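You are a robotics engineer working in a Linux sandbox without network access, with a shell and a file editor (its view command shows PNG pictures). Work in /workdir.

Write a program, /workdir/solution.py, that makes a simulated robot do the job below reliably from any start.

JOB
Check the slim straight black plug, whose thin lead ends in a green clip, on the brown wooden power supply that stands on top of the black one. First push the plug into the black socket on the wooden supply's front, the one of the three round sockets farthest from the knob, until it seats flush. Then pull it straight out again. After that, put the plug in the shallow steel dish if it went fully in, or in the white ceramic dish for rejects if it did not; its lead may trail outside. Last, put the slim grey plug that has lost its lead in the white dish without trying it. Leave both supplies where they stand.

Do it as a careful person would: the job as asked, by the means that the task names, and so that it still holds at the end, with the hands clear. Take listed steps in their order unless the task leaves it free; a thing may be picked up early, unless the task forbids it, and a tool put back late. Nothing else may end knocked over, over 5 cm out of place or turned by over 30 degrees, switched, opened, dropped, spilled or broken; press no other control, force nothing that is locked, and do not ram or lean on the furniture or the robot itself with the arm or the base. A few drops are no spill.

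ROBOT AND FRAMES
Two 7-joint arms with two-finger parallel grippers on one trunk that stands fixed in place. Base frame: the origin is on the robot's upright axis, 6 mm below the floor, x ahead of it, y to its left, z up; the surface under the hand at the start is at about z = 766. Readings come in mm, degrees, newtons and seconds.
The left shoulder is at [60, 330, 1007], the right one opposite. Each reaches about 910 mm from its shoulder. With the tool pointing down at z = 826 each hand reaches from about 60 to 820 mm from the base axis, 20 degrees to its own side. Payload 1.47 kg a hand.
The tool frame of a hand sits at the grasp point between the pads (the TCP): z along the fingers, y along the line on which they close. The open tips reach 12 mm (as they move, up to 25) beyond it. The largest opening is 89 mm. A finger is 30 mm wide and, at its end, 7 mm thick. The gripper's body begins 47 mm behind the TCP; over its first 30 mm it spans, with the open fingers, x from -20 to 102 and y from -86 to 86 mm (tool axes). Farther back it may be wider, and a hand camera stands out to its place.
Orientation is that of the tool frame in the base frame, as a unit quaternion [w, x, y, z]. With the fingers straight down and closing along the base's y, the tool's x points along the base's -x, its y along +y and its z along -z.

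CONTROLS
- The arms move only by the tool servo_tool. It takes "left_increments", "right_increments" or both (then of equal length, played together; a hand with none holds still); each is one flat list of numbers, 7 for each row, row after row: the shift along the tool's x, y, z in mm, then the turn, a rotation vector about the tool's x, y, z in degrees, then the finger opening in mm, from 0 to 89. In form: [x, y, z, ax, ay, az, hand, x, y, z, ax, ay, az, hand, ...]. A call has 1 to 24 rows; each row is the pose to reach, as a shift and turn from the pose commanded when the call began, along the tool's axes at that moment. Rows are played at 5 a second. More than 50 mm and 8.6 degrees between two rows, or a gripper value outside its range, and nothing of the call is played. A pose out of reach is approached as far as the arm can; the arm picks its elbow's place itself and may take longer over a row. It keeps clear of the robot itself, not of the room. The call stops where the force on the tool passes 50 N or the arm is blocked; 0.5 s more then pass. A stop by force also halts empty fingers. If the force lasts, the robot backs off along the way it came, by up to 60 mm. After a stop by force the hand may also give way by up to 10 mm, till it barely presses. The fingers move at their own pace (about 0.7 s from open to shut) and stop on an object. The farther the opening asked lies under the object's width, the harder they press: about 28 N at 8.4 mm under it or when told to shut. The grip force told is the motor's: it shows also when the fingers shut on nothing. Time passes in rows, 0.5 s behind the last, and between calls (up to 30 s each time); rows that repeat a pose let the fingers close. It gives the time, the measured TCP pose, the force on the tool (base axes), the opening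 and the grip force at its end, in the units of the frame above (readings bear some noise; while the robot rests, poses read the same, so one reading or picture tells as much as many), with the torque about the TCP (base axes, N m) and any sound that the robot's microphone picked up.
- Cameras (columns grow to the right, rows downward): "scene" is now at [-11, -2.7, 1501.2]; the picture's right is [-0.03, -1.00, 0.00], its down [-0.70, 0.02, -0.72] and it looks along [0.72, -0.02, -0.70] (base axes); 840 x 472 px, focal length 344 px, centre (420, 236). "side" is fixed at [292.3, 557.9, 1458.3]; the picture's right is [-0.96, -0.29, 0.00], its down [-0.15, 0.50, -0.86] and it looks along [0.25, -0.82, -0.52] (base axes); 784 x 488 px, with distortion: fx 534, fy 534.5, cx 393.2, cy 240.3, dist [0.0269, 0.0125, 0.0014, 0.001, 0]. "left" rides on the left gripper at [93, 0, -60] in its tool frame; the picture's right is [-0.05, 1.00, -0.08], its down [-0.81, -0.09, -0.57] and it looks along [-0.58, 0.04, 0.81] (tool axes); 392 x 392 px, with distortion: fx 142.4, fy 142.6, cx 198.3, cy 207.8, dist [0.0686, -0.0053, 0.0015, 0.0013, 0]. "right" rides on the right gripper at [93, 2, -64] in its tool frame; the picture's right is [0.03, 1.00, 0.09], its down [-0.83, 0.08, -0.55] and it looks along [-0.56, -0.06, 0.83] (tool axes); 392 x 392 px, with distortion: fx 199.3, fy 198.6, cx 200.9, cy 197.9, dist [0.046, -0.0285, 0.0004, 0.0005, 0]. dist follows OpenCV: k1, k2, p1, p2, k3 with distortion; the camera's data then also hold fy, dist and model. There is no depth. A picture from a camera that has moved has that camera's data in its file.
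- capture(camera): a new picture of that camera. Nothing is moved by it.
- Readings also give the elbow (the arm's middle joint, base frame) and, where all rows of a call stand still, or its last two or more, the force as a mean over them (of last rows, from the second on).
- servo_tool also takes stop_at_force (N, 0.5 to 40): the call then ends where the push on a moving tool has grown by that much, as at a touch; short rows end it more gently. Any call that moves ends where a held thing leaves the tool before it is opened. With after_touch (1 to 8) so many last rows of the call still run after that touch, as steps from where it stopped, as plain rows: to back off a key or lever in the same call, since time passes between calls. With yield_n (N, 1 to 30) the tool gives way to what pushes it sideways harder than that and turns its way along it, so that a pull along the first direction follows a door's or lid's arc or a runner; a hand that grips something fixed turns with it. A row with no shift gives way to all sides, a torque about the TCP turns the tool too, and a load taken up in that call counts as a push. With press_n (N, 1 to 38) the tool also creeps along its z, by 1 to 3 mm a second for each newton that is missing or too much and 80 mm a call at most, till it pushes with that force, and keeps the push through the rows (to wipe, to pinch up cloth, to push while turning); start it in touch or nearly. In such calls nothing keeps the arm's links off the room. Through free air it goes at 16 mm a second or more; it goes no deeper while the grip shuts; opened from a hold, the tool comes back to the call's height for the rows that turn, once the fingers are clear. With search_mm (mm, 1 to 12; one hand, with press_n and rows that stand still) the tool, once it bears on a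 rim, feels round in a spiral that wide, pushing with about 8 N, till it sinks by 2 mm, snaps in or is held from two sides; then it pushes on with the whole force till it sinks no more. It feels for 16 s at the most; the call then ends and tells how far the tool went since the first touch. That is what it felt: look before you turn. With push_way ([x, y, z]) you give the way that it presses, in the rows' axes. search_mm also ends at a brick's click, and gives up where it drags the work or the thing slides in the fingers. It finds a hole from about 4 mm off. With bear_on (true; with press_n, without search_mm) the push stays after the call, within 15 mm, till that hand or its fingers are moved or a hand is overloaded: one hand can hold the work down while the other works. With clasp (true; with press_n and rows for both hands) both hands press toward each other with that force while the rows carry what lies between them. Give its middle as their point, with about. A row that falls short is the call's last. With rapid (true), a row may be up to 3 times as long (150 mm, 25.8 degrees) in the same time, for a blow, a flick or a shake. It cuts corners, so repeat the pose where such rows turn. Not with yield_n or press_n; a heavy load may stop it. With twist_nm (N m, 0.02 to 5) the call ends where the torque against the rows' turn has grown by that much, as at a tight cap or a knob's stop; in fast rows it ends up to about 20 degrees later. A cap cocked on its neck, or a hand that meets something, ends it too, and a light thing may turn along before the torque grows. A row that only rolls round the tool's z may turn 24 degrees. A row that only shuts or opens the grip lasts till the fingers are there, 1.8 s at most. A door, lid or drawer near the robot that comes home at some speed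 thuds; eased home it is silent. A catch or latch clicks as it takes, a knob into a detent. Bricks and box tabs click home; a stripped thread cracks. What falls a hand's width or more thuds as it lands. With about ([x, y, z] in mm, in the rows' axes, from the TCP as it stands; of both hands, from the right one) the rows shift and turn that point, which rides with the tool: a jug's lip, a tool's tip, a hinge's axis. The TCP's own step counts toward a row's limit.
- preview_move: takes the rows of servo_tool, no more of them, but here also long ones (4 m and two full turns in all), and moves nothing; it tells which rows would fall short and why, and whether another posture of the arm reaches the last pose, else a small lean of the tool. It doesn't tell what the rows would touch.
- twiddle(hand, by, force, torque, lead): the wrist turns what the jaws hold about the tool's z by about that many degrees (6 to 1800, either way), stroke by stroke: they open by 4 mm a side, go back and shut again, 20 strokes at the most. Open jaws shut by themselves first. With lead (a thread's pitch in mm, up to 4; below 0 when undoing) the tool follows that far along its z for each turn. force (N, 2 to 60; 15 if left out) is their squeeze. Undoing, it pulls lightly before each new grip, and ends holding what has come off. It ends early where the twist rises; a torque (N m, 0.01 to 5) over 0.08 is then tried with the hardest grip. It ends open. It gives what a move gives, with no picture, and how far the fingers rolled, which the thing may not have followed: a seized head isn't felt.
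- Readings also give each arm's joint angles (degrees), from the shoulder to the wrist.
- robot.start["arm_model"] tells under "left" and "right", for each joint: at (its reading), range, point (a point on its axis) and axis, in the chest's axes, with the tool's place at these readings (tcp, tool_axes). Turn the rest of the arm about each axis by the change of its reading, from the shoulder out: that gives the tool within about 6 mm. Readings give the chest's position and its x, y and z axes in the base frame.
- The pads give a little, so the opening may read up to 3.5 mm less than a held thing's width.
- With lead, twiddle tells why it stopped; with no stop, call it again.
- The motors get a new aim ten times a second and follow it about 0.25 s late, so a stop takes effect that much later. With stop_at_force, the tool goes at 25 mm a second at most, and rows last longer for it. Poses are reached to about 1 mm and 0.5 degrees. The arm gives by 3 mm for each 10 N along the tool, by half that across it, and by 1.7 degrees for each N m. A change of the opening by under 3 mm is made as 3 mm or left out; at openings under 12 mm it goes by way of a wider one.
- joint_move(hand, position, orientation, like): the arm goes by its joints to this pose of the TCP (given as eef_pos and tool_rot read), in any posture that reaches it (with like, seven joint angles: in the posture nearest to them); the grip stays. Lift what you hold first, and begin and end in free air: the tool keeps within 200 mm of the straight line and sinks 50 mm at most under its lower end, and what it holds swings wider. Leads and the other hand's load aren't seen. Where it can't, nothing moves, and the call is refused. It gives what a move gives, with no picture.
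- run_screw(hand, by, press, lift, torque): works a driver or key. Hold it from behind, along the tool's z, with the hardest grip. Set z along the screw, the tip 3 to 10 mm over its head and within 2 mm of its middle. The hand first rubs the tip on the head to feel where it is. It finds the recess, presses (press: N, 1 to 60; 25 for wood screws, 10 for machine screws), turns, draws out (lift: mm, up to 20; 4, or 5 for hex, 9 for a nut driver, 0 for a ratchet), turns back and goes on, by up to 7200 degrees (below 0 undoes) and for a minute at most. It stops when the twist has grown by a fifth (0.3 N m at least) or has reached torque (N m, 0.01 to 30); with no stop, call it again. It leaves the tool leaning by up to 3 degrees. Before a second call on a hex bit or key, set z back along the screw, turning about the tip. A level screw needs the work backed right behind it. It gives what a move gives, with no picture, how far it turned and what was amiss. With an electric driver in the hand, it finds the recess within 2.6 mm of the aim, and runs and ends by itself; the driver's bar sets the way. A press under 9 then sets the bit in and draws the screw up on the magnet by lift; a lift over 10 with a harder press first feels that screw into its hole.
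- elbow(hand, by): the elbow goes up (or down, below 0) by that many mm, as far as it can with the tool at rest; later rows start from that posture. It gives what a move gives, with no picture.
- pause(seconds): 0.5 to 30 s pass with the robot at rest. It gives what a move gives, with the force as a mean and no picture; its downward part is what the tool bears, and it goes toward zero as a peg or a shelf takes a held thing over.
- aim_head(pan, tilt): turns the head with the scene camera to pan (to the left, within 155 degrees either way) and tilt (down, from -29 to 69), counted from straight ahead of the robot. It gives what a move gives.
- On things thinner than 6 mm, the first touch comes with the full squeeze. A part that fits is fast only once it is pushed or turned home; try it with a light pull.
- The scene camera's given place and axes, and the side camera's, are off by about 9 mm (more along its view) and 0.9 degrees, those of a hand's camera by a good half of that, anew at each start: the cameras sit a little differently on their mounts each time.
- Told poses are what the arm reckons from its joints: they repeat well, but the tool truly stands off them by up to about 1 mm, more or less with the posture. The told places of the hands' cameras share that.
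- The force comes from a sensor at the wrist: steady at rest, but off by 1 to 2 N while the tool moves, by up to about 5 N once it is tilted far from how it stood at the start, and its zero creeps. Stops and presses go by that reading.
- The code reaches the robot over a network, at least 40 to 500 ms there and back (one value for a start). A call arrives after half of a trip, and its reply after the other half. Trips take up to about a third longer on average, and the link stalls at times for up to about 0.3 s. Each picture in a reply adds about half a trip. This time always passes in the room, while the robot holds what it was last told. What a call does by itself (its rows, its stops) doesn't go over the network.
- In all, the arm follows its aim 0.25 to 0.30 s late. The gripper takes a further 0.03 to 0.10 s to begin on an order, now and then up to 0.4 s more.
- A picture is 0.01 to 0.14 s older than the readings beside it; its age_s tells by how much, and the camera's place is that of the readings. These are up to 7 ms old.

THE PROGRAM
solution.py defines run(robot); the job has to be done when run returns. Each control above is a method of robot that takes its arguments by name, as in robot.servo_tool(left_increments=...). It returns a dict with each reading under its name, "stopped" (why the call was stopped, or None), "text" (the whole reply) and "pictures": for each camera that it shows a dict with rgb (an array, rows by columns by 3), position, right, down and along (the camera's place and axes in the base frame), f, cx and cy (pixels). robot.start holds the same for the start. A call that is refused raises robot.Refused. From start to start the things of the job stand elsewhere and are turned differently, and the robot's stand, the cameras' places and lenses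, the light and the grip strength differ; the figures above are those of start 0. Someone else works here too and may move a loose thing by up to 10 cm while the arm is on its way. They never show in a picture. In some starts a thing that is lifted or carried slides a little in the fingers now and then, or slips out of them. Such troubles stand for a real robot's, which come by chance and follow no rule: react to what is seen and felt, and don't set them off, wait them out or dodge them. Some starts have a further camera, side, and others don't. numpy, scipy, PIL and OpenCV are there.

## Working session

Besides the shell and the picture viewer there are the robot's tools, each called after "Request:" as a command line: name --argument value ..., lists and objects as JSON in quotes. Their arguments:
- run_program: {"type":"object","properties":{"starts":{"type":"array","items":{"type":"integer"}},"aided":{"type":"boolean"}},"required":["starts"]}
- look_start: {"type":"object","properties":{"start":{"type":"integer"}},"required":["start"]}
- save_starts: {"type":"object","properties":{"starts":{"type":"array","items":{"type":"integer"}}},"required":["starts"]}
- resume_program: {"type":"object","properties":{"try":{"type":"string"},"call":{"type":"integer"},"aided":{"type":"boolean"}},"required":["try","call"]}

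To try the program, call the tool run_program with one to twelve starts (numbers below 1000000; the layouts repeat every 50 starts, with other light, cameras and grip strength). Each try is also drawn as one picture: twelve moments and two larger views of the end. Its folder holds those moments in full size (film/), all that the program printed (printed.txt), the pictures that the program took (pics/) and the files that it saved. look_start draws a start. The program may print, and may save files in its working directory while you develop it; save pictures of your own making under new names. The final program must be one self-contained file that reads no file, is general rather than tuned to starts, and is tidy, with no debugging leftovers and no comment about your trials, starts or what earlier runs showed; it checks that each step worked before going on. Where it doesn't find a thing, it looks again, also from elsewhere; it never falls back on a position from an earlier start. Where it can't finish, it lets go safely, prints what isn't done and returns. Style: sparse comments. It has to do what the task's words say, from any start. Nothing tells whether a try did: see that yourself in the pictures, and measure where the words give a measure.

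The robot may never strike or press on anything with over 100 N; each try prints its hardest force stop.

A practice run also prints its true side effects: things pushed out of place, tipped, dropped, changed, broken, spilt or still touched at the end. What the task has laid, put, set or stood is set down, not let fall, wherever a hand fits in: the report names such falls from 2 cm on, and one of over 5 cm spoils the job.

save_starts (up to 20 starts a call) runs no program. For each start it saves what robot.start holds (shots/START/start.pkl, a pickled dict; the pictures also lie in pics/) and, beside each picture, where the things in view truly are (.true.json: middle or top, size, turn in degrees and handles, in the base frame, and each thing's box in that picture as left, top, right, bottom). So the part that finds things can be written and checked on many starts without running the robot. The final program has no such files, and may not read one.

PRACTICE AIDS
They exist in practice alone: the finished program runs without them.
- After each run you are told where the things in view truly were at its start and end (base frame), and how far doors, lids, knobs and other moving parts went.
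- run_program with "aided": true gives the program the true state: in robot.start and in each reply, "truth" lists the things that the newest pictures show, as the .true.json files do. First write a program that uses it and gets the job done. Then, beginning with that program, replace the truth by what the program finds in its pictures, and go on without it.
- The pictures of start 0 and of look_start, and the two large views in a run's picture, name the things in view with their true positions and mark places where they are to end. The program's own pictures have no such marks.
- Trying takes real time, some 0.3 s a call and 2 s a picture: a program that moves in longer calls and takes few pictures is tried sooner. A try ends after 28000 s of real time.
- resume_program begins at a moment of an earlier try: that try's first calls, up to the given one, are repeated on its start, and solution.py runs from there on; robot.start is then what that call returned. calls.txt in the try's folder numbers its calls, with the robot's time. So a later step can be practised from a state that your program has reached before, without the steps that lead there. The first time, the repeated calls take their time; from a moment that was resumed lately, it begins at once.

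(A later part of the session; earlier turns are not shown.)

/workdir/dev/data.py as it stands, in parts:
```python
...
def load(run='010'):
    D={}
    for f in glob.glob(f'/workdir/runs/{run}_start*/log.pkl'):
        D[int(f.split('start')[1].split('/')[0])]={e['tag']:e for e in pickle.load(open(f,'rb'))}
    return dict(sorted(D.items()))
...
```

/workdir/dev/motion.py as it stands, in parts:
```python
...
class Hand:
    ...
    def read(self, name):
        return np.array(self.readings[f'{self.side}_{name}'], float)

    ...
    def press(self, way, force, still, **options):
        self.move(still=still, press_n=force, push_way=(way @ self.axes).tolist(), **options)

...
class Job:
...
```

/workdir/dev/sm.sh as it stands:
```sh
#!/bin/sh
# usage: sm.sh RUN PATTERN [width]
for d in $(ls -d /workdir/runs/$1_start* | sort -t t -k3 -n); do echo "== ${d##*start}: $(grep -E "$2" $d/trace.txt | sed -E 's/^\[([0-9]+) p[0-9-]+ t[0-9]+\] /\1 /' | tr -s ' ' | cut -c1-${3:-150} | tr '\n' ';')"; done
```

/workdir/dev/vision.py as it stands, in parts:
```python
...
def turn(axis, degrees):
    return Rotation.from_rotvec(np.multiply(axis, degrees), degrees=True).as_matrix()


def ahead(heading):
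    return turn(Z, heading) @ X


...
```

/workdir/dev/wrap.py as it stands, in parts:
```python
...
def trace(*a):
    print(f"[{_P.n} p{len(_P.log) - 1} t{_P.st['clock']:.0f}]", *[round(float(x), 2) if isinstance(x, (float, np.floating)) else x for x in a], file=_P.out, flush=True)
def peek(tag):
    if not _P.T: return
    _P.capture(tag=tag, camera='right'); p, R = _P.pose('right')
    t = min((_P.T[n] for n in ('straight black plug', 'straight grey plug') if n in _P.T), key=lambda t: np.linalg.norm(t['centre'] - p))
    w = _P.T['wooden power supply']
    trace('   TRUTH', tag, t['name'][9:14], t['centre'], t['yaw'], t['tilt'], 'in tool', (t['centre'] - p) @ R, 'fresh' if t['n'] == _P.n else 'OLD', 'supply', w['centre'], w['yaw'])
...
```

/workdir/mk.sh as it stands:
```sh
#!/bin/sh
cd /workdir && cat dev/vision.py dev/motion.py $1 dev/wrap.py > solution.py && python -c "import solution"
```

Request:
run_program --starts '[50,51,52,53,54,55,56,57,58,59,60,61]' --aided true

```text
start 50: the program ran to its end; ended at 203 s after 134 calls; force stops 0; side effects: none; picture: runs/019_start50/film.png
truly, at the start (base frame, mm): straight black plug middle [520.0, -89.0, 771.0], turned -2.0 degrees; wooden power supply middle [853.0, -145.0, 941.0], turned -95.0 degrees; steel parts dish middle [457.0, -226.0, 777.0], turned 175.0 degrees; straight grey plug middle [447.0, -8.0, 771.0], turned -85.0 degrees; white solvent dish middle [559.0, 32.0, 784.0], turned 177.0 degrees
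truly, at the end (base frame, mm): straight black plug middle [455.0, -227.0, 775.0], turned 6.0 degrees; wooden power supply middle [853.0, -145.0, 941.0], turned -95.0 degrees; steel parts dish middle [457.0, -226.0, 777.0], turned 175.0 degrees; straight grey plug middle [560.0, 34.0, 775.0], turned 0.0 degrees; white solvent dish middle [559.0, 32.0, 784.0], turned 177.0 degrees; flux tub middle [656.0, -93.0, 783.0], turned -104.0 degrees; wooden supply switch middle [758.0, -178.0, 956.0], turned to -12.0 degrees (shut -12.0, open 12.0); wooden supply knob middle [756.0, -180.0, 928.0], turned to -135.0 degrees (shut -135.0, open 135.0); red supply lead middle [722.0, -34.0, 772.0]; black supply lead middle [720.0, -10.0, 771.0]; iron temperature wheel middle [670.0, -190.0, 785.0], turned to 25.0 degrees (shut -125.0, open 125.0); lead junction block middle [709.0, 75.0, 773.0], turned 111.0 degrees; test pin lead middle [629.0, 139.0, 769.0]; thin green-clip lead middle [502.0, -223.0, 777.0]; angled black plug middle [757.0, -102.0, 780.0], turned -91.0 degrees; voltage knob middle [756.0, -164.0, 818.0], turned to -135.0 degrees (shut -135.0, open 135.0)
truly, parts that move: wooden supply switch turns from -12 (shut) to 12 (open) degrees: -12 at the start, -12 to -12 on the way, -12 at the end; wooden supply knob turns from -135 (shut) to 135 (open) degrees: -135 at the start, -135 to -135 on the way, -135 at the end; iron temperature wheel turns from -125 (shut) to 125 (open) degrees: 25 at the start, 25 to 25 on the way, 25 at the end; voltage knob turns from -135 (shut) to 135 (open) degrees: -135 at the start, -135 to -135 on the way, -135 at the end; dc supply switch turns from -12 (shut) to 12 (open) degrees: -12 at the start, -12 to -12 on the way, -12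 at the end; tweezer leaf turns from 0 (shut) to 3 (open) degrees: 3.2 at the start, 3.2 to 3.2 on the way, 3.2 at the end; nipper handle turns from 0 (shut) to 30 (open) degrees: 29.8 at the start, 29.8 to 29.8 on the way, 29.8 at the end
The black plug went fully in.
Done.

start 51: the program ran to its end; ended at 226 s after 134 calls; force stops 0; side effects: none; picture: runs/019_start51/film.png
truly, at the start (base frame, mm): straight black plug middle [497.0, -40.0, 760.0], turned 2.0 degrees; wooden power supply middle [832.0, -74.0, 929.0], turned -91.0 degrees; steel parts dish middle [413.0, -182.0, 765.0], turned 144.0 degrees; straight grey plug middle [446.0, 43.0, 759.0], turned -82.0 degrees; white solvent dish middle [289.0, 146.0, 773.0], turned -94.0 degrees
truly, at the end (base frame, mm): straight black plug middle [411.0, -180.0, 764.0], turned 7.0 degrees; wooden power supply middle [833.0, -73.0, 929.0], turned -90.0 degrees; steel parts dish middle [413.0, -182.0, 765.0], turned 144.0 degrees; straight grey plug middle [287.0, 145.0, 763.0], turned 18.0 degrees; white solvent dish middle [289.0, 146.0, 773.0], turned -94.0 degrees; flux tub middle [570.0, -8.0, 772.0], turned -135.0 degrees; test pin lead middle [591.0, 194.0, 757.0]; thin green-clip lead middle [476.0, -171.0, 763.0]; yellow test pin middle [548.0, 290.0, 759.0], turned 151.0 degrees; usb test socket middle [559.0, 317.0, 759.0], turned 175.0 degrees; black crocodile clip middle [596.0, 287.0, 759.0], turned -144.0 degrees; green test clip middle [431.0, -258.0, 760.0], turned -138.0 degrees; lead junction block middle [676.0, 136.0, 761.0], turned 114.0 degrees; black supply lead middle [691.0, 51.0, 759.0]; usb test lead middle [653.0, 266.0, 766.0]; red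 supply lead middle [696.0, 28.0, 760.0]
truly, parts that move: wooden supply switch turns from -12 (shut) to 12 (open) degrees: -12 at the start, -12 to -12 on the way, -12 at the end; wooden supply knob turns from -135 (shut) to 135 (open) degrees: -135 at the start, -135 to -135 on the way, -135 at the end; iron temperature wheel turns from -125 (shut) to 125 (open) degrees: 25 at the start, 25 to 25 on the way, 25 at the end; voltage knob turns from -135 (shut) to 135 (open) degrees: -135 at the start, -135 to -135 on the way, -135 at the end; dc supply switch turns from -12 (shut) to 12 (open) degrees: -12 at the start, -12 to -12 on the way, -12 at the end; nipper handle turns from 0 (shut) to 30 (open) degrees: 29.8 at the start, 29.8 to 29.8 on the way, 29.8 at the end; tweezer leaf turns from 0 (shut) to 3 (open) degrees: 3.2 at the start, 3.2 to 3.2 on the way, 3.2 at the end
The black plug went fully in.
Done.

start 52: the program ran to its end; ended at 225 s after 130 calls; force stops 0; side effects: none; picture: runs/019_start52/film.png
truly, at the start (base frame, mm): straight black plug middle [537.0, -47.0, 756.0], turned 3.0 degrees; wooden power supply middle [870.0, -74.0, 926.0], turned -87.0 degrees; steel parts dish middle [362.0, -39.0, 762.0], turned -66.0 degrees; straight grey plug middle [462.0, 45.0, 756.0], turned -73.0 degrees; white solvent dish middle [403.0, 129.0, 769.0], turned -11.0 degrees
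truly, at the end (base frame, mm): straight black plug middle [360.0, -39.0, 761.0], turned 7.0 degrees; wooden power supply middle [870.0, -74.0, 926.0], turned -86.0 degrees; steel parts dish middle [362.0, -39.0, 762.0], turned -66.0 degrees; straight grey plug middle [403.0, 131.0, 760.0], turned 0.0 degrees; white solvent dish middle [403.0, 129.0, 769.0], turned -11.0 degrees; thin green-clip lead middle [477.0, -117.0, 757.0]; test pin lead middle [628.0, 189.0, 754.0]; yellow test pin middle [583.0, 284.0, 756.0], turned 152.0 degrees; flux tub middle [672.0, -66.0, 768.0], turned -115.0 degrees; usb test socket middle [594.0, 311.0, 756.0], turned 176.0 degrees; lead junction block middle [713.0, 132.0, 758.0], turned 115.0 degrees; black crocodile clip middle [632.0, 282.0, 756.0], turned -143.0 degrees; black supply lead middle [731.0, 47.0, 756.0]; red supply lead middle [735.0, 24.0, 757.0]; green test clip middle [462.0, -266.0, 757.0], turned -138.0 degrees; usb test lead middle [689.0, 261.0, 762.0]
truly, parts that move: wooden supply switch turns from -12 (shut) to 12 (open) degrees: -12 at the start, -12 to -12 on the way, -12 at the end; wooden supply knob turns from -135 (shut) to 135 (open) degrees: -135 at the start, -135 to -135 on the way, -135 at the end; iron temperature wheel turns from -125 (shut) to 125 (open) degrees: 25 at the start, 25 to 25 on the way, 25 at the end; voltage knob turns from -135 (shut) to 135 (open) degrees: -135 at the start, -135 to -135 on the way, -135 at the end; dc supply switch turns from -12 (shut) to 12 (open) degrees: -12 at the start, -12 to -12 on the way, -12 at the end; nipper handle turns from 0 (shut) to 30 (open) degrees: 29.8 at the start, 29.8 to 29.8 on the way, 29.8 at the end
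The black plug went fully in.
Done.

start 53: the program ran to its end; ended at 247 s after 154 calls; force stops 0; side effects: none; picture: runs/019_start53/film.png
truly, at the start (base frame, mm): straight black plug middle [483.0, -79.0, 756.0], turned -4.0 degrees; wooden power supply middle [813.0, -147.0, 925.0], turned -96.0 degrees; steel parts dish middle [416.0, -127.0, 761.0], turned -97.0 degrees; straight grey plug middle [425.0, 19.0, 756.0], turned -89.0 degrees; white solvent dish middle [283.0, 115.0, 769.0], turned 154.0 degrees
truly, at the end (base frame, mm): straight black plug middle [413.0, -124.0, 760.0], turned 4.0 degrees; wooden power supply middle [814.0, -147.0, 925.0], turned -96.0 degrees; steel parts dish middle [416.0, -126.0, 761.0], turned -97.0 degrees; straight grey plug middle [283.0, 116.0, 760.0], turned 19.0 degrees; white solvent dish middle [283.0, 115.0, 769.0], turned 154.0 degrees; thin green-clip lead middle [476.0, -176.0, 758.0]; test pin lead middle [601.0, 144.0, 753.0]; yellow test pin middle [568.0, 244.0, 755.0], turned 145.0 degrees; flux tub middle [634.0, -64.0, 768.0], turned -84.0 degrees; green test clip middle [388.0, -282.0, 756.0], turned -144.0 degrees; usb test socket middle [582.0, 269.0, 755.0], turned 170.0 degrees; black crocodile clip middle [616.0, 236.0, 756.0], turned -150.0 degrees; lead junction block middle [679.0, 77.0, 757.0], turned 108.0 degrees; black supply lead middle [686.0, -9.0, 756.0]; red supply lead middle [688.0, -32.0, 757.0]; usb test lead middle [670.0, 208.0, 762.0]
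truly, parts that move: wooden supply switch turns from -12 (shut) to 12 (open) degrees: -12 at the start, -12 to -12 on the way, -12 at the end; wooden supply knob turns from -135 (shut) to 135 (open) degrees: -135 at the start, -135 to -135 on the way, -135 at the end; iron temperature wheel turns from -125 (shut) to 125 (open) degrees: 25 at the start, 25 to 25 on the way, 25 at the end; voltage knob turns from -135 (shut) to 135 (open) degrees: -135 at the start, -135 to -135 on the way, -135 at the end; dc supply switch turns from -12 (shut) to 12 (open) degrees: -12 at the start, -12 to -12 on the way, -12 at the end; tweezer leaf turns from 0 (shut) to 3 (open) degrees: 3.2 at the start, 3.2 to 3.2 on the way, 3.2 at the end; nipper handle turns from 0 (shut) to 30 (open) degrees: 29.8 at the start, 29.8 to 29.8 on the way, 29.8 at the end
The black plug went fully in.
Done.

start 54: the program ran to its end; ended at 300 s after 144 calls; force stops 0; side effects: none; picture: runs/019_start54/film.png
truly, at the start (base frame, mm): straight black plug middle [467.0, -64.0, 769.0], turned -5.0 degrees; wooden power supply middle [793.0, -138.0, 938.0], turned -95.0 degrees; steel parts dish middle [359.0, -205.0, 774.0], turned 111.0 degrees; straight grey plug middle [421.0, 33.0, 768.0], turned -102.0 degrees; white solvent dish middle [342.0, 102.0, 782.0], turned 7.0 degrees
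truly, at the end (base frame, mm): straight black plug middle [357.0, -205.0, 773.0], turned 11.0 degrees; wooden power supply middle [794.0, -138.0, 938.0], turned -95.0 degrees; steel parts dish middle [359.0, -205.0, 774.0], turned 111.0 degrees; straight grey plug middle [339.0, 104.0, 772.0], turned 11.0 degrees; white solvent dish middle [342.0, 102.0, 782.0], turned 7.0 degrees; flux tub middle [575.0, -7.0, 781.0], turned -107.0 degrees; thin green-clip lead middle [437.0, -206.0, 771.0]; test pin lead middle [589.0, 156.0, 766.0]; yellow test pin middle [559.0, 257.0, 768.0], turned 144.0 degrees; green test clip middle [368.0, -275.0, 769.0], turned -136.0 degrees; lead junction block middle [666.0, 88.0, 770.0], turned 107.0 degrees; black supply lead middle [671.0, 2.0, 768.0]; red supply lead middle [673.0, -22.0, 770.0]; iron temperature wheel middle [612.0, -175.0, 783.0], turned to 25.0 degrees (shut -125.0, open 125.0); usb test socket middle [574.0, 282.0, 768.0], turned 168.0 degrees; black crocodile clip middle [607.0, 248.0, 769.0], turned -151.0 degrees
truly, parts that move: wooden supply switch turns from -12 (shut) to 12 (open) degrees: -12 at the start, -12 to -12 on the way, -12 at the end; wooden supply knob turns from -135 (shut) to 135 (open) degrees: -135 at the start, -135 to -135 on the way, -135 at the end; voltage knob turns from -135 (shut) to 135 (open) degrees: -135 at the start, -135 to -135 on the way, -135 at the end; iron temperature wheel turns from -125 (shut) to 125 (open) degrees: 25 at the start, 25 to 25 on the way, 25 at the end; dc supply switch turns from -12 (shut) to 12 (open) degrees: -12 at the start, -12 to -12 on the way, -12 at the end; tweezer leaf turns from 0 (shut) to 3 (open) degrees: 3.2 at the start, 3.2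 to 3.2 on the way, 3.2 at the end; nipper handle turns from 0 (shut) to 30 (open) degrees: 29.8 at the start, 29.8 to 29.8 on the way, 29.8 at the end
The black plug went fully in.
Setback: the grey plug is no longer where it was
Done.

start 55: the program ran to its end; ended at 199 s after 131 calls; force stops 0; side effects: none; picture: runs/019_start55/film.png
truly, at the start (base frame, mm): straight black plug middle [470.0, -16.0, 759.0], turned 0.0 degrees; wooden power supply middle [801.0, -64.0, 928.0], turned -91.0 degrees; steel parts dish middle [348.0, -89.0, 764.0], turned 79.0 degrees; straight grey plug middle [421.0, 66.0, 759.0], turned -106.0 degrees; white solvent dish middle [266.0, 44.0, 772.0], turned -16.0 degrees
truly, at the end (base frame, mm): straight black plug middle [338.0, -90.0, 763.0], turned -152.0 degrees; wooden power supply middle [801.0, -64.0, 928.0], turned -91.0 degrees; steel parts dish middle [348.0, -89.0, 764.0], turned 79.0 degrees; straight grey plug middle [261.0, 44.0, 763.0], turned 23.0 degrees; white solvent dish middle [266.0, 44.0, 772.0], turned -16.0 degrees; thin green-clip lead middle [414.0, -174.0, 763.0]; green test clip middle [381.0, -230.0, 759.0], turned -141.0 degrees; flux tub middle [593.0, -45.0, 771.0], turned -131.0 degrees; iron temperature wheel middle [623.0, -115.0, 773.0], turned to 25.0 degrees (shut -125.0, open 125.0); test pin lead middle [574.0, 214.0, 756.0]; wooden supply switch middle [710.0, -103.0, 943.0], turned to -12.0 degrees (shut -12.0, open 12.0); wooden supply knob middle [708.0, -105.0, 915.0], turned to -135.0 degrees (shut -135.0, open 135.0); red supply lead middle [672.0, 43.0, 760.0]; black supply lead middle [669.0, 66.0, 759.0]; soldering iron middle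 [683.0, -117.0, 767.0], turned 0.0 degrees
truly, parts that move: wooden supply switch turns from -12 (shut) to 12 (open) degrees: -12 at the start, -12 to -12 on the way, -12 at the end; wooden supply knob turns from -135 (shut) to 135 (open) degrees: -135 at the start, -135 to -135 on the way, -135 at the end; iron temperature wheel turns from -125 (shut) to 125 (open) degrees: 25 at the start, 25 to 25 on the way, 25 at the end; voltage knob turns from -135 (shut) to 135 (open) degrees: -135 at the start, -135 to -135 on the way, -135 at the end; dc supply switch turns from -12 (shut) to 12 (open) degrees: -12 at the start, -12 to -12 on the way, -12 at the end; nipper handle turns from 0 (shut) to 30 (open) degrees: 29.8 at the start, 29.8 to 29.8 on the way, 29.8 at the end; tweezer leaf turns from 0 (shut) to 3 (open) degrees: 3.2 at the start, 3.2 to 3.2 on the way, 3.2 at the end
The black plug went fully in.
Done.

start 56: the program ran to its end; ended at 207 s after 133 calls; force stops 0; side effects: none; picture: runs/019_start56/film.png
truly, at the start (base frame, mm): straight black plug middle [518.0, -4.0, 766.0], turned 4.0 degrees; wooden power supply middle [855.0, -30.0, 935.0], turned -90.0 degrees; steel parts dish middle [351.0, -183.0, 771.0], turned -115.0 degrees; straight grey plug middle [460.0, 91.0, 766.0], turned -88.0 degrees; white solvent dish middle [353.0, 91.0, 779.0], turned 88.0 degrees; thin green-clip lead middle [462.0, -168.0, 763.0]
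truly, at the end (base frame, mm): straight black plug middle [350.0, -183.0, 770.0], turned 35.0 degrees; wooden power supply middle [856.0, -30.0, 935.0], turned -90.0 degrees; steel parts dish middle [352.0, -183.0, 771.0], turned -115.0 degrees; straight grey plug middle [354.0, 92.0, 770.0], turned 5.0 degrees; white solvent dish middle [353.0, 91.0, 779.0], turned 88.0 degrees; green test clip middle [453.0, -211.0, 766.0], turned -133.0 degrees; flux tub middle [625.0, 32.0, 778.0], turned -118.0 degrees; thin green-clip lead middle [460.0, -228.0, 774.0]; test pin lead middle [607.0, 233.0, 763.0]; iron temperature wheel middle [678.0, -92.0, 780.0], turned to 25.0 degrees (shut -125.0, open 125.0); black supply lead middle [711.0, 92.0, 766.0]; red supply lead middle [716.0, 69.0, 767.0]; wooden supply switch middle [765.0, -71.0, 950.0], turned to -12.0 degrees (shut -12.0, open 12.0); wooden supply knob middle [763.0, -73.0, 922.0], turned to -135.0 degrees (shut -135.0, open 135.0); yellow test pin middle [562.0, 328.0, 765.0], turned 153.0 degrees; lead junction block middle [693.0, 176.0, 767.0], turned 116.0 degrees
truly, parts that move: wooden supply switch turns from -12 (shut) to 12 (open) degrees: -12 at the start, -12 to -12 on the way, -12 at the end; wooden supply knob turns from -135 (shut) to 135 (open) degrees: -135 at the start, -135 to -135 on the way, -135 at the end; voltage knob turns from -135 (shut) to 135 (open) degrees: -135 at the start, -135 to -135 on the way, -135 at the end; iron temperature wheel turns from -125 (shut) to 125 (open) degrees: 25 at the start, 25 to 25 on the way, 25 at the end; dc supply switch turns from -12 (shut) to 12 (open) degrees: -12 at the start, -12 to -12 on the way, -12 at the end; nipper handle turns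 from 0 (shut) to 30 (open) degrees: 29.8 at the start, 29.8 to 29.8 on the way, 29.8 at the end; tweezer leaf turns from 0 (shut) to 3 (open) degrees: 3.2 at the start, 3.2 to 3.2 on the way, 3.2 at the end
The black plug went fully in.
Done.

start 57: the program ran to its end; ended at 195 s after 95 calls; force stops 0; side effects: wood plug black was dropped, not set down; picture: runs/019_start57/film.png
truly, at the start (base frame, mm): straight black plug middle [561.0, -79.0, 774.0], turned -4.0 degrees; wooden power supply middle [887.0, -148.0, 943.0], turned -94.0 degrees; steel parts dish middle [373.0, -99.0, 779.0], turned -167.0 degrees; straight grey plug middle [511.0, 1.0, 773.0], turned -100.0 degrees; white solvent dish middle [396.0, 9.0, 787.0], turned -106.0 degrees
truly, at the end (base frame, mm): straight black plug middle [798.0, -25.0, 774.0], turned -131.0 degrees; wooden power supply middle [889.0, -148.0, 943.0], turned -94.0 degrees; steel parts dish middle [373.0, -99.0, 779.0], turned -167.0 degrees; straight grey plug middle [511.0, 1.0, 773.0], turned -100.0 degrees; white solvent dish middle [396.0, 9.0, 787.0], turned -106.0 degrees; wooden supply switch middle [795.0, -181.0, 958.0], turned to -12.0 degrees (shut -12.0, open 12.0); wooden supply knob middle [793.0, -184.0, 930.0], turned to -135.0 degrees (shut -135.0, open 135.0); iron temperature wheel middle [707.0, -187.0, 788.0], turned to 25.0 degrees (shut -125.0, open 125.0); black meter lead middle [751.0, -256.0, 773.0]; tweezer leaf middle [780.0, -259.0, 778.0], turned to 3.2 degrees (shut 0.0, open 3.0); curved tweezers middle [785.0, -257.0, 775.0], turned 42.0 degrees; voltage knob middle [794.0, -165.0, 820.0], turned to -135.0 degrees (shut -135.0, open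 135.0); large screwdriver middle [774.0, -454.0, 780.0], turned -19.0 degrees; soldering iron middle [767.0, -193.0, 781.0], turned -4.0 degrees; wire nippers middle [776.0, -402.0, 776.0], turned 1.0 degrees; black meter plug middle [856.0, -285.0, 802.0], turned -91.0 degrees
truly, parts that move: wooden supply switch turns from -12 (shut) to 12 (open) degrees: -12 at the start, -12 to -12 on the way, -12 at the end; wooden supply knob turns from -135 (shut) to 135 (open) degrees: -135 at the start, -135 to -135 on the way, -135 at the end; iron temperature wheel turns from -125 (shut) to 125 (open) degrees: 25 at the start, 25 to 25 on the way, 25 at the end; voltage knob turns from -135 (shut) to 135 (open) degrees: -135 at the start, -135 to -135 on the way, -135 at the end; dc supply switch turns from -12 (shut) to 12 (open) degrees: -12 at the start, -12 to -12 on the way, -12 at the end; nipper handle turns from 0 (shut) to 30 (open) degrees: 29.8 at the start, 29.8 to 29.8 on the way, 29.8 at the end; tweezer leaf turns from 0 (shut) to 3 (open) degrees: 3.2 at the start, 3.2 to 3.2 on the way, 3.2 at the end
Setback: the black plug left the fingers
Setback: the black plug is no longer where it was
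Setback: the hand cannot get at the black plug
Setback: the hand cannot get at the black plug
Setback: the hand cannot get at the black plug
Setback: the hand cannot get at the black plug
Not done: push the black plug in and pull it out; put the black plug in its dish; put the grey plug in the white dish; see that both plugs are still in their dishes.

start 58: the program ran to its end; ended at 196 s after 131 calls; force stops 0; side effects: none; picture: runs/019_start58/film.png
truly, at the start (base frame, mm): straight black plug middle [528.0, -53.0, 770.0], turned 6.0 degrees; wooden power supply middle [862.0, -64.0, 939.0], turned -84.0 degrees; steel parts dish middle [342.0, -263.0, 775.0], turned -165.0 degrees; straight grey plug middle [455.0, 14.0, 769.0], turned -73.0 degrees; white solvent dish middle [318.0, 7.0, 782.0], turned 22.0 degrees
truly, at the end (base frame, mm): straight black plug middle [337.0, -263.0, 774.0], turned 33.0 degrees; wooden power supply middle [862.0, -64.0, 939.0], turned -85.0 degrees; steel parts dish middle [342.0, -263.0, 775.0], turned -165.0 degrees; straight grey plug middle [315.0, 8.0, 773.0], turned 5.0 degrees; white solvent dish middle [318.0, 7.0, 782.0], turned 22.0 degrees; green test clip middle [461.0, -272.0, 770.0], turned -117.0 degrees; thin green-clip lead middle [455.0, -291.0, 776.0]; flux tub middle [642.0, 25.0, 782.0], turned -109.0 degrees; iron temperature wheel middle [691.0, -134.0, 784.0], turned to 25.0 degrees (shut -125.0, open 125.0); test pin lead middle [607.0, 187.0, 767.0]; wooden supply switch middle [776.0, -113.0, 954.0], turned to -12.0 degrees (shut -12.0, open 12.0)
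truly, parts that move: wooden supply switch turns from -12 (shut) to 12 (open) degrees: -12 at the start, -12 to -12 on the way, -12 at the end; wooden supply knob turns from -135 (shut) to 135 (open) degrees: -135 at the start, -135 to -135 on the way, -135 at the end; iron temperature wheel turns from -125 (shut) to 125 (open) degrees: 25 at the start, 25 to 25 on the way, 25 at the end; voltage knob turns from -135 (shut) to 135 (open) degrees: -135 at the start, -135 to -135 on the way, -135 at the end; dc supply switch turns from -12 (shut) to 12 (open) degrees: -12 at the start, -12 to -12 on the way, -12 at the end; nipper handle turns from 0 (shut) to 30 (open) degrees: 29.8 at the start, 29.8 to 29.8 on the way, 29.8 at the end; tweezer leaf turns from 0 (shut) to 3 (open) degrees: 3.2 at the start, 3.2 to 3.2 on the way, 3.2 at the end
The black plug went fully in.
Done.

start 59: the program ran to its end; ended at 230 s after 135 calls; force stops 0; side effects: none; picture: runs/019_start59/film.png
truly, at the start (base frame, mm): straight black plug middle [474.0, -41.0, 756.0], turned -2.0 degrees; wooden power supply middle [803.0, -98.0, 925.0], turned -92.0 degrees; steel parts dish middle [327.0, -139.0, 761.0], turned -128.0 degrees; straight grey plug middle [426.0, 52.0, 756.0], turned -105.0 degrees; white solvent dish middle [328.0, 60.0, 769.0], turned -66.0 degrees
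truly, at the end (base frame, mm): straight black plug middle [319.0, -141.0, 760.0], turned -148.0 degrees; wooden power supply middle [803.0, -98.0, 925.0], turned -92.0 degrees; steel parts dish middle [327.0, -139.0, 761.0], turned -128.0 degrees; straight grey plug middle [328.0, 61.0, 760.0], turned 22.0 degrees; white solvent dish middle [328.0, 60.0, 769.0], turned -66.0 degrees; flux tub middle [544.0, -14.0, 768.0], turned -63.0 degrees; thin green-clip lead middle [409.0, -208.0, 760.0]; iron temperature wheel middle [624.0, -144.0, 770.0], turned to 25.0 degrees (shut -125.0, open 125.0); test pin lead middle [585.0, 186.0, 754.0]; wooden supply switch middle [711.0, -135.0, 940.0], turned to -12.0 degrees (shut -12.0, open 12.0); wooden supply knob middle [709.0, -137.0, 912.0], turned to -135.0 degrees (shut -135.0, open 135.0); red supply lead middle [677.0, 12.0, 757.0]; black supply lead middle [675.0, 36.0, 756.0]; lead junction block middle [665.0, 121.0, 758.0], turned 110.0 degrees; yellow test pin middle [549.0, 285.0, 756.0], turned 147.0 degrees; soldering iron middle [684.0, -148.0, 764.0], turned -2.0 degrees
truly, parts that move: wooden supply switch turns from -12 (shut) to 12 (open) degrees: -12 at the start, -12 to -12 on the way, -12 at the end; wooden supply knob turns from -135 (shut) to 135 (open) degrees: -135 at the start, -135 to -135 on the way, -135 at the end; iron temperature wheel turns from -125 (shut) to 125 (open) degrees: 25 at the start, 25 to 25 on the way, 25 at the end; voltage knob turns from -135 (shut) to 135 (open) degrees: -135 at the start, -135 to -135 on the way, -135 at the end; dc supply switch turns from -12 (shut) to 12 (open) degrees: -12 at the start, -12 to -12 on the way, -12 at the end; tweezer leaf turns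 from 0 (shut) to 3 (open) degrees: 3.2 at the start, 3.2 to 3.2 on the way, 3.2 at the end; nipper handle turns from 0 (shut) to 30 (open) degrees: 29.8 at the start, 29.8 to 29.8 on the way, 29.8 at the end
The black plug went fully in.
Done.

start 60: the program ran to its end; ended at 241 s after 137 calls; force stops 0; side effects: none; picture: runs/019_start60/film.png
truly, at the start (base frame, mm): straight black plug middle [508.0, -49.0, 767.0], turned -3.0 degrees; wooden power supply middle [836.0, -114.0, 936.0], turned -94.0 degrees; steel parts dish middle [396.0, -234.0, 772.0], turned 164.0 degrees; straight grey plug middle [438.0, 38.0, 767.0], turned -91.0 degrees; white solvent dish middle [298.0, 135.0, 780.0], turned -98.0 degrees
truly, at the end (base frame, mm): straight black plug middle [396.0, -233.0, 772.0], turned 5.0 degrees; wooden power supply middle [837.0, -114.0, 936.0], turned -94.0 degrees; steel parts dish middle [396.0, -233.0, 772.0], turned 164.0 degrees; straight grey plug middle [295.0, 135.0, 771.0], turned 17.0 degrees; white solvent dish middle [298.0, 135.0, 780.0], turned -98.0 degrees; green test clip middle [371.0, -193.0, 767.0], turned -149.0 degrees; test pin lead middle [624.0, 175.0, 765.0]; flux tub middle [611.0, -91.0, 779.0], turned -130.0 degrees; thin green-clip lead middle [434.0, -251.0, 769.0]; yellow test pin middle [591.0, 274.0, 767.0], turned 146.0 degrees; usb test socket middle [605.0, 300.0, 767.0], turned 170.0 degrees; black crocodile clip middle [639.0, 267.0, 767.0], turned -149.0 degrees; lead junction block middle [703.0, 108.0, 769.0], turned 109.0 degrees
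truly, parts that move: wooden supply switch turns from -12 (shut) to 12 (open) degrees: -12 at the start, -12 to -12 on the way, -12 at the end; wooden supply knob turns from -135 (shut) to 135 (open) degrees: -135 at the start, -135 to -135 on the way, -135 at the end; voltage knob turns from -135 (shut) to 135 (open) degrees: -135 at the start, -135 to -135 on the way, -135 at the end; iron temperature wheel turns from -125 (shut) to 125 (open) degrees: 25 at the start, 25 to 25 on the way, 25 at the end; dc supply switch turns from -12 (shut) to 12 (open) degrees: -12 at the start, -12 to -12 on the way, -12 at the end; nipper handle turns from 0 (shut) to 30 (open) degrees: 29.8 at the start, 29.8 to 29.8 on the way, 29.8 at the end; tweezer leaf turns from 0 (shut) to 3 (open) degrees: 3.2 at the start, 3.2 to 3.2 on the way, 3.2 at the end
The black plug went fully in.
Done.

start 61: the program ran to its end; ended at 209 s after 132 calls; force stops 0; side effects: none; picture: runs/019_start61/film.png
truly, at the start (base frame, mm): straight black plug middle [473.0, 13.0, 763.0], turned 5.0 degrees; wooden power supply middle [810.0, -4.0, 932.0], turned -88.0 degrees; steel parts dish middle [405.0, -173.0, 768.0], turned -34.0 degrees; straight grey plug middle [405.0, 107.0, 763.0], turned -89.0 degrees; white solvent dish middle [285.0, 188.0, 776.0], turned 113.0 degrees; thin green-clip lead middle [379.0, -131.0, 760.0]
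truly, at the end (base frame, mm): straight black plug middle [405.0, -173.0, 768.0], turned 5.0 degrees; wooden power supply middle [810.0, -4.0, 932.0], turned -88.0 degrees; steel parts dish middle [405.0, -173.0, 768.0], turned -34.0 degrees; straight grey plug middle [286.0, 189.0, 767.0], turned 19.0 degrees; white solvent dish middle [285.0, 188.0, 776.0], turned 113.0 degrees; flux tub middle [538.0, -22.0, 775.0], turned -99.0 degrees; green test clip middle [364.0, -146.0, 764.0], turned -139.0 degrees; test pin lead middle [555.0, 252.0, 761.0]; yellow test pin middle [507.0, 346.0, 763.0], turned 154.0 degrees; usb test socket middle [517.0, 373.0, 763.0], turned 178.0 degrees; black crocodile clip middle [556.0, 345.0, 763.0], turned -141.0 degrees; thin green-clip lead middle [432.0, -187.0, 764.0]; lead junction block middle [642.0, 198.0, 765.0], turned 117.0 degrees; black supply lead middle [662.0, 114.0, 763.0]; red supply lead middle [668.0, 91.0, 764.0]; usb test lead middle [614.0, 326.0, 769.0]
truly, parts that move: wooden supply switch turns from -12 (shut) to 12 (open) degrees: -12 at the start, -12 to -12 on the way, -12 at the end; wooden supply knob turns from -135 (shut) to 135 (open) degrees: -135 at the start, -135 to -135 on the way, -135 at the end; voltage knob turns from -135 (shut) to 135 (open) degrees: -135 at the start, -135 to -135 on the way, -135 at the end; iron temperature wheel turns from -125 (shut) to 125 (open) degrees: 25 at the start, 25 to 25 on the way, 25 at the end; dc supply switch turns from -12 (shut) to 12 (open) degrees: -12 at the start, -12 to -12 on the way, -12 at the end; nipper handle turns from 0 (shut) to 30 (open) degrees: 29.8 at the start, 29.8 to 29.8 on the way, 29.8 at the end; tweezer leaf turns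 from 0 (shut) to 3 (open) degrees: 3.2 at the start, 3.2 to 3.2 on the way, 3.2 at the end
The black plug went fully in.
Done.
```

```bash
cd /workdir; cut -c1-210 runs/019_start57/trace.txt | sed -n '11,200p'
```

```text
[22 p7 t49] rest [-87.7  60.9 122.2 135.  -41.6  75.9 -25.2]
[24 p8 t51] locate black plug [560.5  -58.31 771.81  85.76] 0.83
[24 p8 t51] clashes 0
[28 p9 t56] close black plug [0.89 0.7  0.   0.69] 0.7
[31 p9 t62] touch [-0.07 -0.4   1.66]
[32 p9 t64] grip 7.2 27.8
[33 p10 t64]    TRUTH gripped black [560.0, -79.0, 774.0] -4.0 90 in tool [-3.77 -0.04 32.55] fresh supply [887.0, -148.0, 943.0] -94.0
[41 p10 t85] left press 21.95 [ 0.2  0.4 21.4] [-0.72  0.91  5.55]
[43 p12 t85]    TRUTH carried black [713.0, -93.0, 924.0] -95.0 89 in tool [-4.18  0.16 32.24] fresh supply [887.0, -148.0, 943.0] -94.0
[45 p13 t87] refit [805.09 -97.87 923.87  -3.7 ] 0.68
[49 p13 t94] in 0.96 [-1.7 -0.1 -0.2]
[50 p13 t96] search {} 1.4 [-8.2 -0.1  0.3]
[51 p13 t113]    >> servo_tool the right tool went since the first touch: [8.2, 4.5, 3.8]
[51 p13 t113] search {'search_mm': 5} 9.01 [-7.9  1.6 -2.5]
[52 p13 t114] feed 1.4 [9.35 7.98 4.39] [-10.7   0.9  -1. ] [ 3.4  0.2 21.3]
[53 p13 t115] feed 1.4 [9.5  8.52 4.85] [-12.9   0.3  -0.5] [ 4.8  0.5 21.2]
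[54 p13 t116] feed 1.4 [9.89 8.74 4.75] [-15.1   0.6   0.3] [ 5.5  0.6 21. ]
[55 p13 t117] feed 1.4 [10.55  9.39  4.65] [-16.8   0.4   0.4] [ 6.9  0.7 21.1]
[56 p13 t118] feed 1.4 [10.94  9.99  4.6 ] [-18.8   0.5  -0.1] [ 7.3  0.8 21. ]
[57 p13 t119] feed 1.4 [12.25 11.6   3.26] [-16.5   1.8  -1.7] [ 6.7  0.9 21.2]
[58 p13 t121]    >> servo_tool heard: thud | stopped in row 2 (right hand): the held thing left the tool; the commanded pose is now the measured one
[64 p13 t136] SETBACK the black plug left the fingers
[65 p13 t140] rest [-91.9  56.9 123.  135.6 -37.2  72.5 -29.7]
[67 p14 t141] locate black plug [535.74 -47.3  771.81 259.45] 0.45
[69 p15 t144] spot black plug ([688.0, -189.0], 0.77) ([596.0, -204.0], 0.71) ([523.0, -3.0], 0.56) ([708.0, -25.0], 0.5)
[71 p16 t148] locate black plug [ 599.83 -203.86  771.81  202.87] 0.71
[73 p17 t150] locate black plug [ 674.69 -187.08  771.81    1.82] 0.72
[73 p17 t150] clashes 0
[77 p18 t158] close black plug [13.77 -1.51  0.   -4.98] 0.71
[77 p18 t158] SETBACK the black plug is no longer where it was
[79 p18 t163] rest [-94.3  54.2 123.9 136.1 -34.8  70.7 -31.4]
[81 p19 t165] locate black plug [ 600.41 -201.99  771.81  200.7 ] 0.7
[83 p20 t167] spot black plug ([770.0, -267.0], 0.73) ([601.0, -203.0], 0.72) ([581.0, -247.0], 0.61) ([575.0, -281.0], 0.61)
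[85 p21 t172] locate black plug [ 731.71 -305.24  771.81  225.42] 0.77
[85 p21 t172] clashes 1100
[85 p21 t172] grasps {(45.42459344645633, 0): 400, (45.42459344645633, 20): 300, (45.42459344645633, 40): 200}
[85 p21 t172] SETBACK the hand cannot get at the black plug
[86 p21 t176] rest [-96.   52.1 124.7 136.6 -32.8  69.3 -33. ]
[88 p22 t179] locate black plug [ 732.05 -305.01  771.81  226.38] 0.74
[88 p22 t179] clashes 1100
[88 p22 t179] grasps {(46.38017542132084, 0): 400, (46.38017542132084, 20): 300, (46.38017542132084, 40): 200}
[88 p22 t179] SETBACK the hand cannot get at the black plug
[89 p22 t183] rest [-97.7  49.7 125.3 136.2 -30.3  68.2 -34.7]
[91 p23 t186] locate black plug [ 732.01 -305.21  771.81  225.58] 0.74
[91 p23 t186] clashes 1100
[91 p23 t186] grasps {(45.5802644891931, 0): 400, (45.5802644891931, 20): 300, (45.5802644891931, 40): 200}
[91 p23 t186] SETBACK the hand cannot get at the black plug
[92 p23 t190] rest [-99.8  48.3 126.3 136.9 -29.   67.  -36.3]
[94 p24 t192] locate black plug [ 732.03 -304.13  771.81  225.65] 0.74
[94 p24 t192] clashes 1100
[94 p24 t192] grasps {(45.645458429728876, 0): 400, (45.645458429728876, 20): 300, (45.645458429728876, 40): 200}
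[94 p24 t192] SETBACK the hand cannot get at the black plug
[95 p24 t195] end cpu 22.62
```

View /workdir/runs/019_start57/film.png

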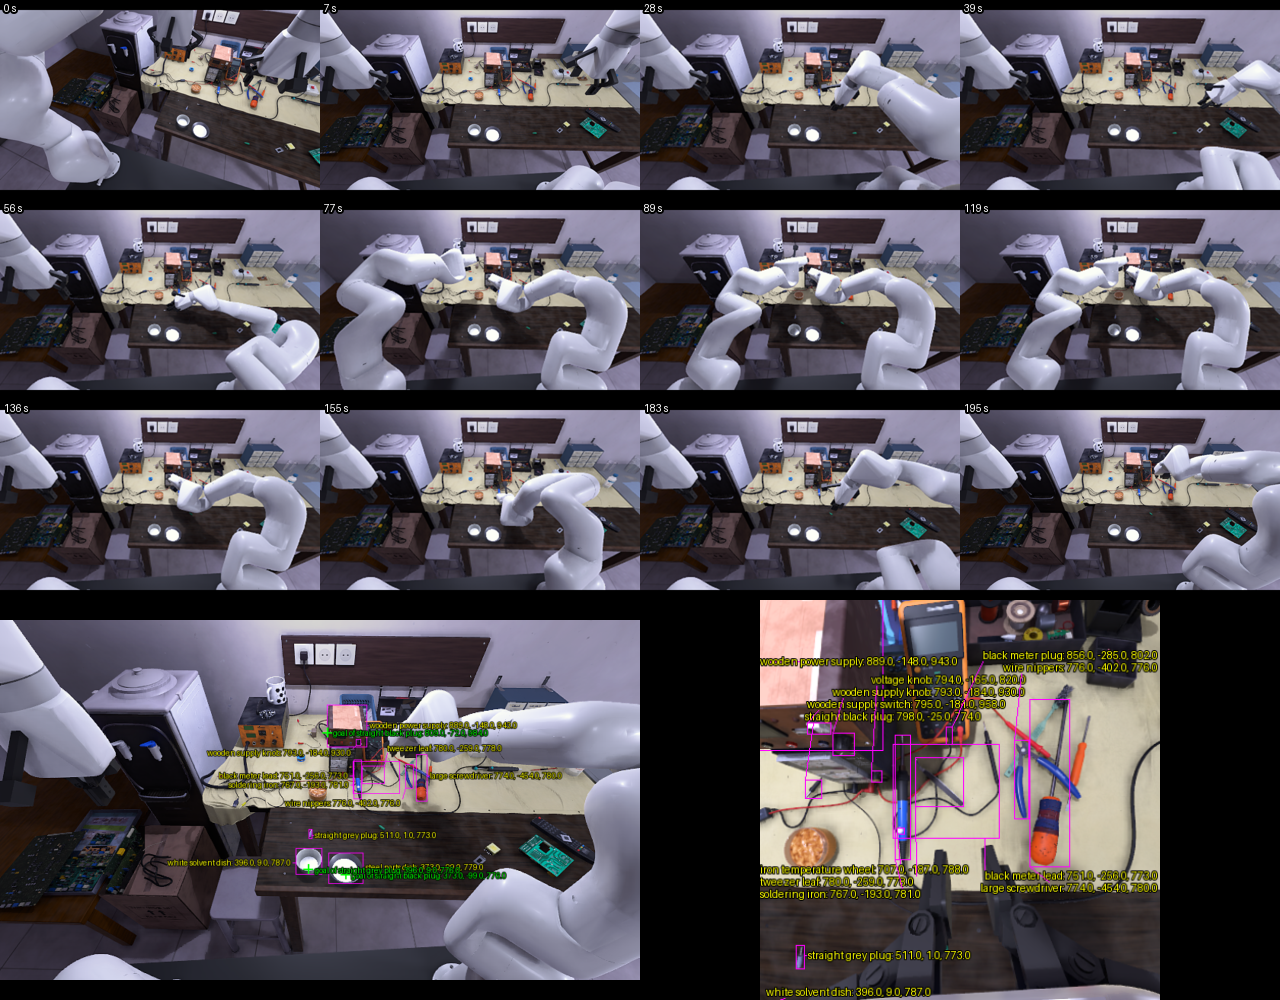

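```bash
cd /workdir; cat > dev/x3.py <<'EOF'


def run(robot):
    job = Job(robot)
    hand = job.right; hand.opening = 0
    way = ahead(-3.7)
    S = np.array([805.09, -97.87, 923.87])
    def st(tag):
        trace(tag, (hand.place - S) @ turn(Z, -3.7), hand.force, hand.read('ft_torque'), hand.gap); peek(tag)
    st('touched')
    hand.press(way, 8, 5); st('pressed')
    hand.press(way, 8, 5, search_mm=5); st('searched')
    robot.capture(camera='left')
EOF
./mk.sh dev/x3.py; python - <<'EOF'
import pickle,numpy as np,sys
sys.path.insert(0,'dev'); from vision import *
np.set_printoptions(precision=2,suppress=True)
for n,t,d in pickle.load(open('runs/019_start57/joints.pkl','rb')):
    if 45<n<59: print(n,t,(d['right'][0][0]-[805.09,-97.87,923.87])@turn(Z,-3.7))
EOF
dev/sm.sh 019 "\] in [0-9-]|search|went since" 90
```

```text
46 move/go [-53.   -16.99  15.03]
47 move/go [-52.34 -16.44  14.33]
48 move/go [-53.44 -16.41  15.33]
49 move/shift [-44.87 -15.66  15.93]
50 move/press [-44.36 -14.32  15.23]
51 move/press [-36.65  -9.52  18.93]
52 move/shift [-36.37  -9.3   19.23]
53 move/shift [-36.19  -8.88  19.63]
54 move/shift [-35.81  -8.66  19.53]
55 move/shift [-35.15  -8.01  19.43]
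56 move/shift [-34.67  -7.58  19.43]
57 move/shift [-33.27  -5.99  18.33]
58 move/shift [-27.24 -11.01  20.73]
== 50: 49 in 10.87 [-1.3 -0.8 -1.1];
== 51: 49 in 10.34 [0.7 1.6 0.3];
== 52: 49 in 2.03 [-1.1 -0.6 1.1];50 search {} 10.45 [-8.3 -3. 1.7];
== 53: 69 in 10.44 [-1.4 -0.6 0.6];
== 54: 49 in 0.88 [-1. -0.3 -0.5];50 search {} 1.01 [-8.9 -1.3 0.3];51 >> servo_tool the right tool went since the first touch: [1.2, -0.3, -0.7];51 search {'search_mm': 5} 11.5 [-11.9 -1.7 13.2];
== 55: 49 in 10.87 [-1.3 -0.1 -0.3];
== 56: 49 in 0.7 [-1.1 -0.4 0.4];50 search {} 1.21 [-11.1 -1. 0.2];51 >> servo_tool the right tool went since the first touch: [5.7, -2.0, 3.5] | stopped in ;51 search {'search_mm': 5} 7.23 [-1.6 -0.3 0.1];
== 57: 49 in 0.96 [-1.7 -0.1 -0.2];50 search {} 1.4 [-8.2 -0.1 0.3];51 >> servo_tool the right tool went since the first touch: [8.2, 4.5, 3.8];51 search {'search_mm': 5} 9.01 [-7.9 1.6 -2.5];
== 58: 49 in 10.58 [-1.3 -0.7 0.4];
== 59: 49 in 1.0 [-0.7 -0.3 -0.2];50 search {} 10.11 [-7.8 -2.7 2.7];
== 60: 49 in 1.58 [-1.5 -0.3 -0.6];50 search {} 1.69 [-7.9 -1.8 0.2];51 >> servo_tool the right tool went since the first touch: [6.2, -4.3, -0.8] | stopped in;51 search {'search_mm': 5} 7.97 [-2.2 0.9 1.1];
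== 61: 49 in 1.29 [-1.6 -0.3 0.2];50 search {} 1.23 [-7.6 -2.1 0.3];51 >> servo_tool the right tool went since the first touch: [10.2, -3.9, 2.9] | stopped in;51 search {'search_mm': 5} 12.01 [-2.3 0.3 0.9];
```

Request:
resume_program --try "019_start57" --call 49 --aided true

```text
start 57: the program ran to its end; ended at 113 s after 3 calls; force stops 0; side effects: wood supply is still touched; wood plug black is still touched; picture: runs/020_start57/film.png
truly, at the start (base frame, mm): straight black plug middle [561.0, -79.0, 774.0], turned -4.0 degrees; wooden power supply middle [887.0, -148.0, 943.0], turned -94.0 degrees; steel parts dish middle [373.0, -99.0, 779.0], turned -167.0 degrees; straight grey plug middle [511.0, 1.0, 773.0], turned -100.0 degrees; white solvent dish middle [396.0, 9.0, 787.0], turned -106.0 degrees
truly, at the end (base frame, mm): straight black plug middle [789.0, -95.0, 934.0], turned -106.0 degrees; wooden power supply middle [888.0, -147.0, 943.0], turned -94.0 degrees; steel parts dish middle [373.0, -99.0, 779.0], turned -167.0 degrees; straight grey plug middle [511.0, 1.0, 773.0], turned -100.0 degrees; white solvent dish middle [396.0, 9.0, 787.0], turned -106.0 degrees; wooden supply switch middle [794.0, -181.0, 959.0], turned to -12.0 degrees (shut -12.0, open 12.0); wooden supply knob middle [792.0, -183.0, 931.0], turned to -135.0 degrees (shut -135.0, open 135.0); voltage knob middle [794.0, -165.0, 820.0], turned to -135.0 degrees (shut -135.0, open 135.0); dc power supply middle [868.0, -136.0, 839.0], turned -94.0 degrees; angled black plug middle [797.0, -103.0, 783.0], turned -94.0 degrees; angled red plug middle [795.0, -133.0, 783.0], turned -94.0 degrees; dc supply switch middle [795.0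, -165.0, 791.0], turned to -12.0 degrees (shut -12.0, open 12.0); red supply lead middle [766.0, -33.0, 774.0]; soldering iron middle [767.0, -193.0, 781.0], turned -4.0 degrees; iron temperature wheel middle [707.0, -187.0, 788.0], turned to 25.0 degrees (shut -125.0, open 125.0); flux tub middle [692.0, -32.0, 786.0], turned -137.0 degrees
truly, parts that move: wooden supply switch turns from -12 (shut) to 12 (open) degrees: -12 at the start, -12 to -12 on the way, -12 at the end; wooden supply knob turns from -135 (shut) to 135 (open) degrees: -135 at the start, -135 to -135 on the way, -135 at the end; iron temperature wheel turns from -125 (shut) to 125 (open) degrees: 25 at the start, 25 to 25 on the way, 25 at the end; voltage knob turns from -135 (shut) to 135 (open) degrees: -135 at the start, -135 to -135 on the way, -135 at the end; dc supply switch turns from -12 (shut) to 12 (open) degrees: -12 at the start, -12 to -12 on the way, -12 at the end; nipper handle turns from 0 (shut) to 30 (open) degrees: 29.8 at the start, 29.8 to 29.8 on the way, 29.8 at the end
```

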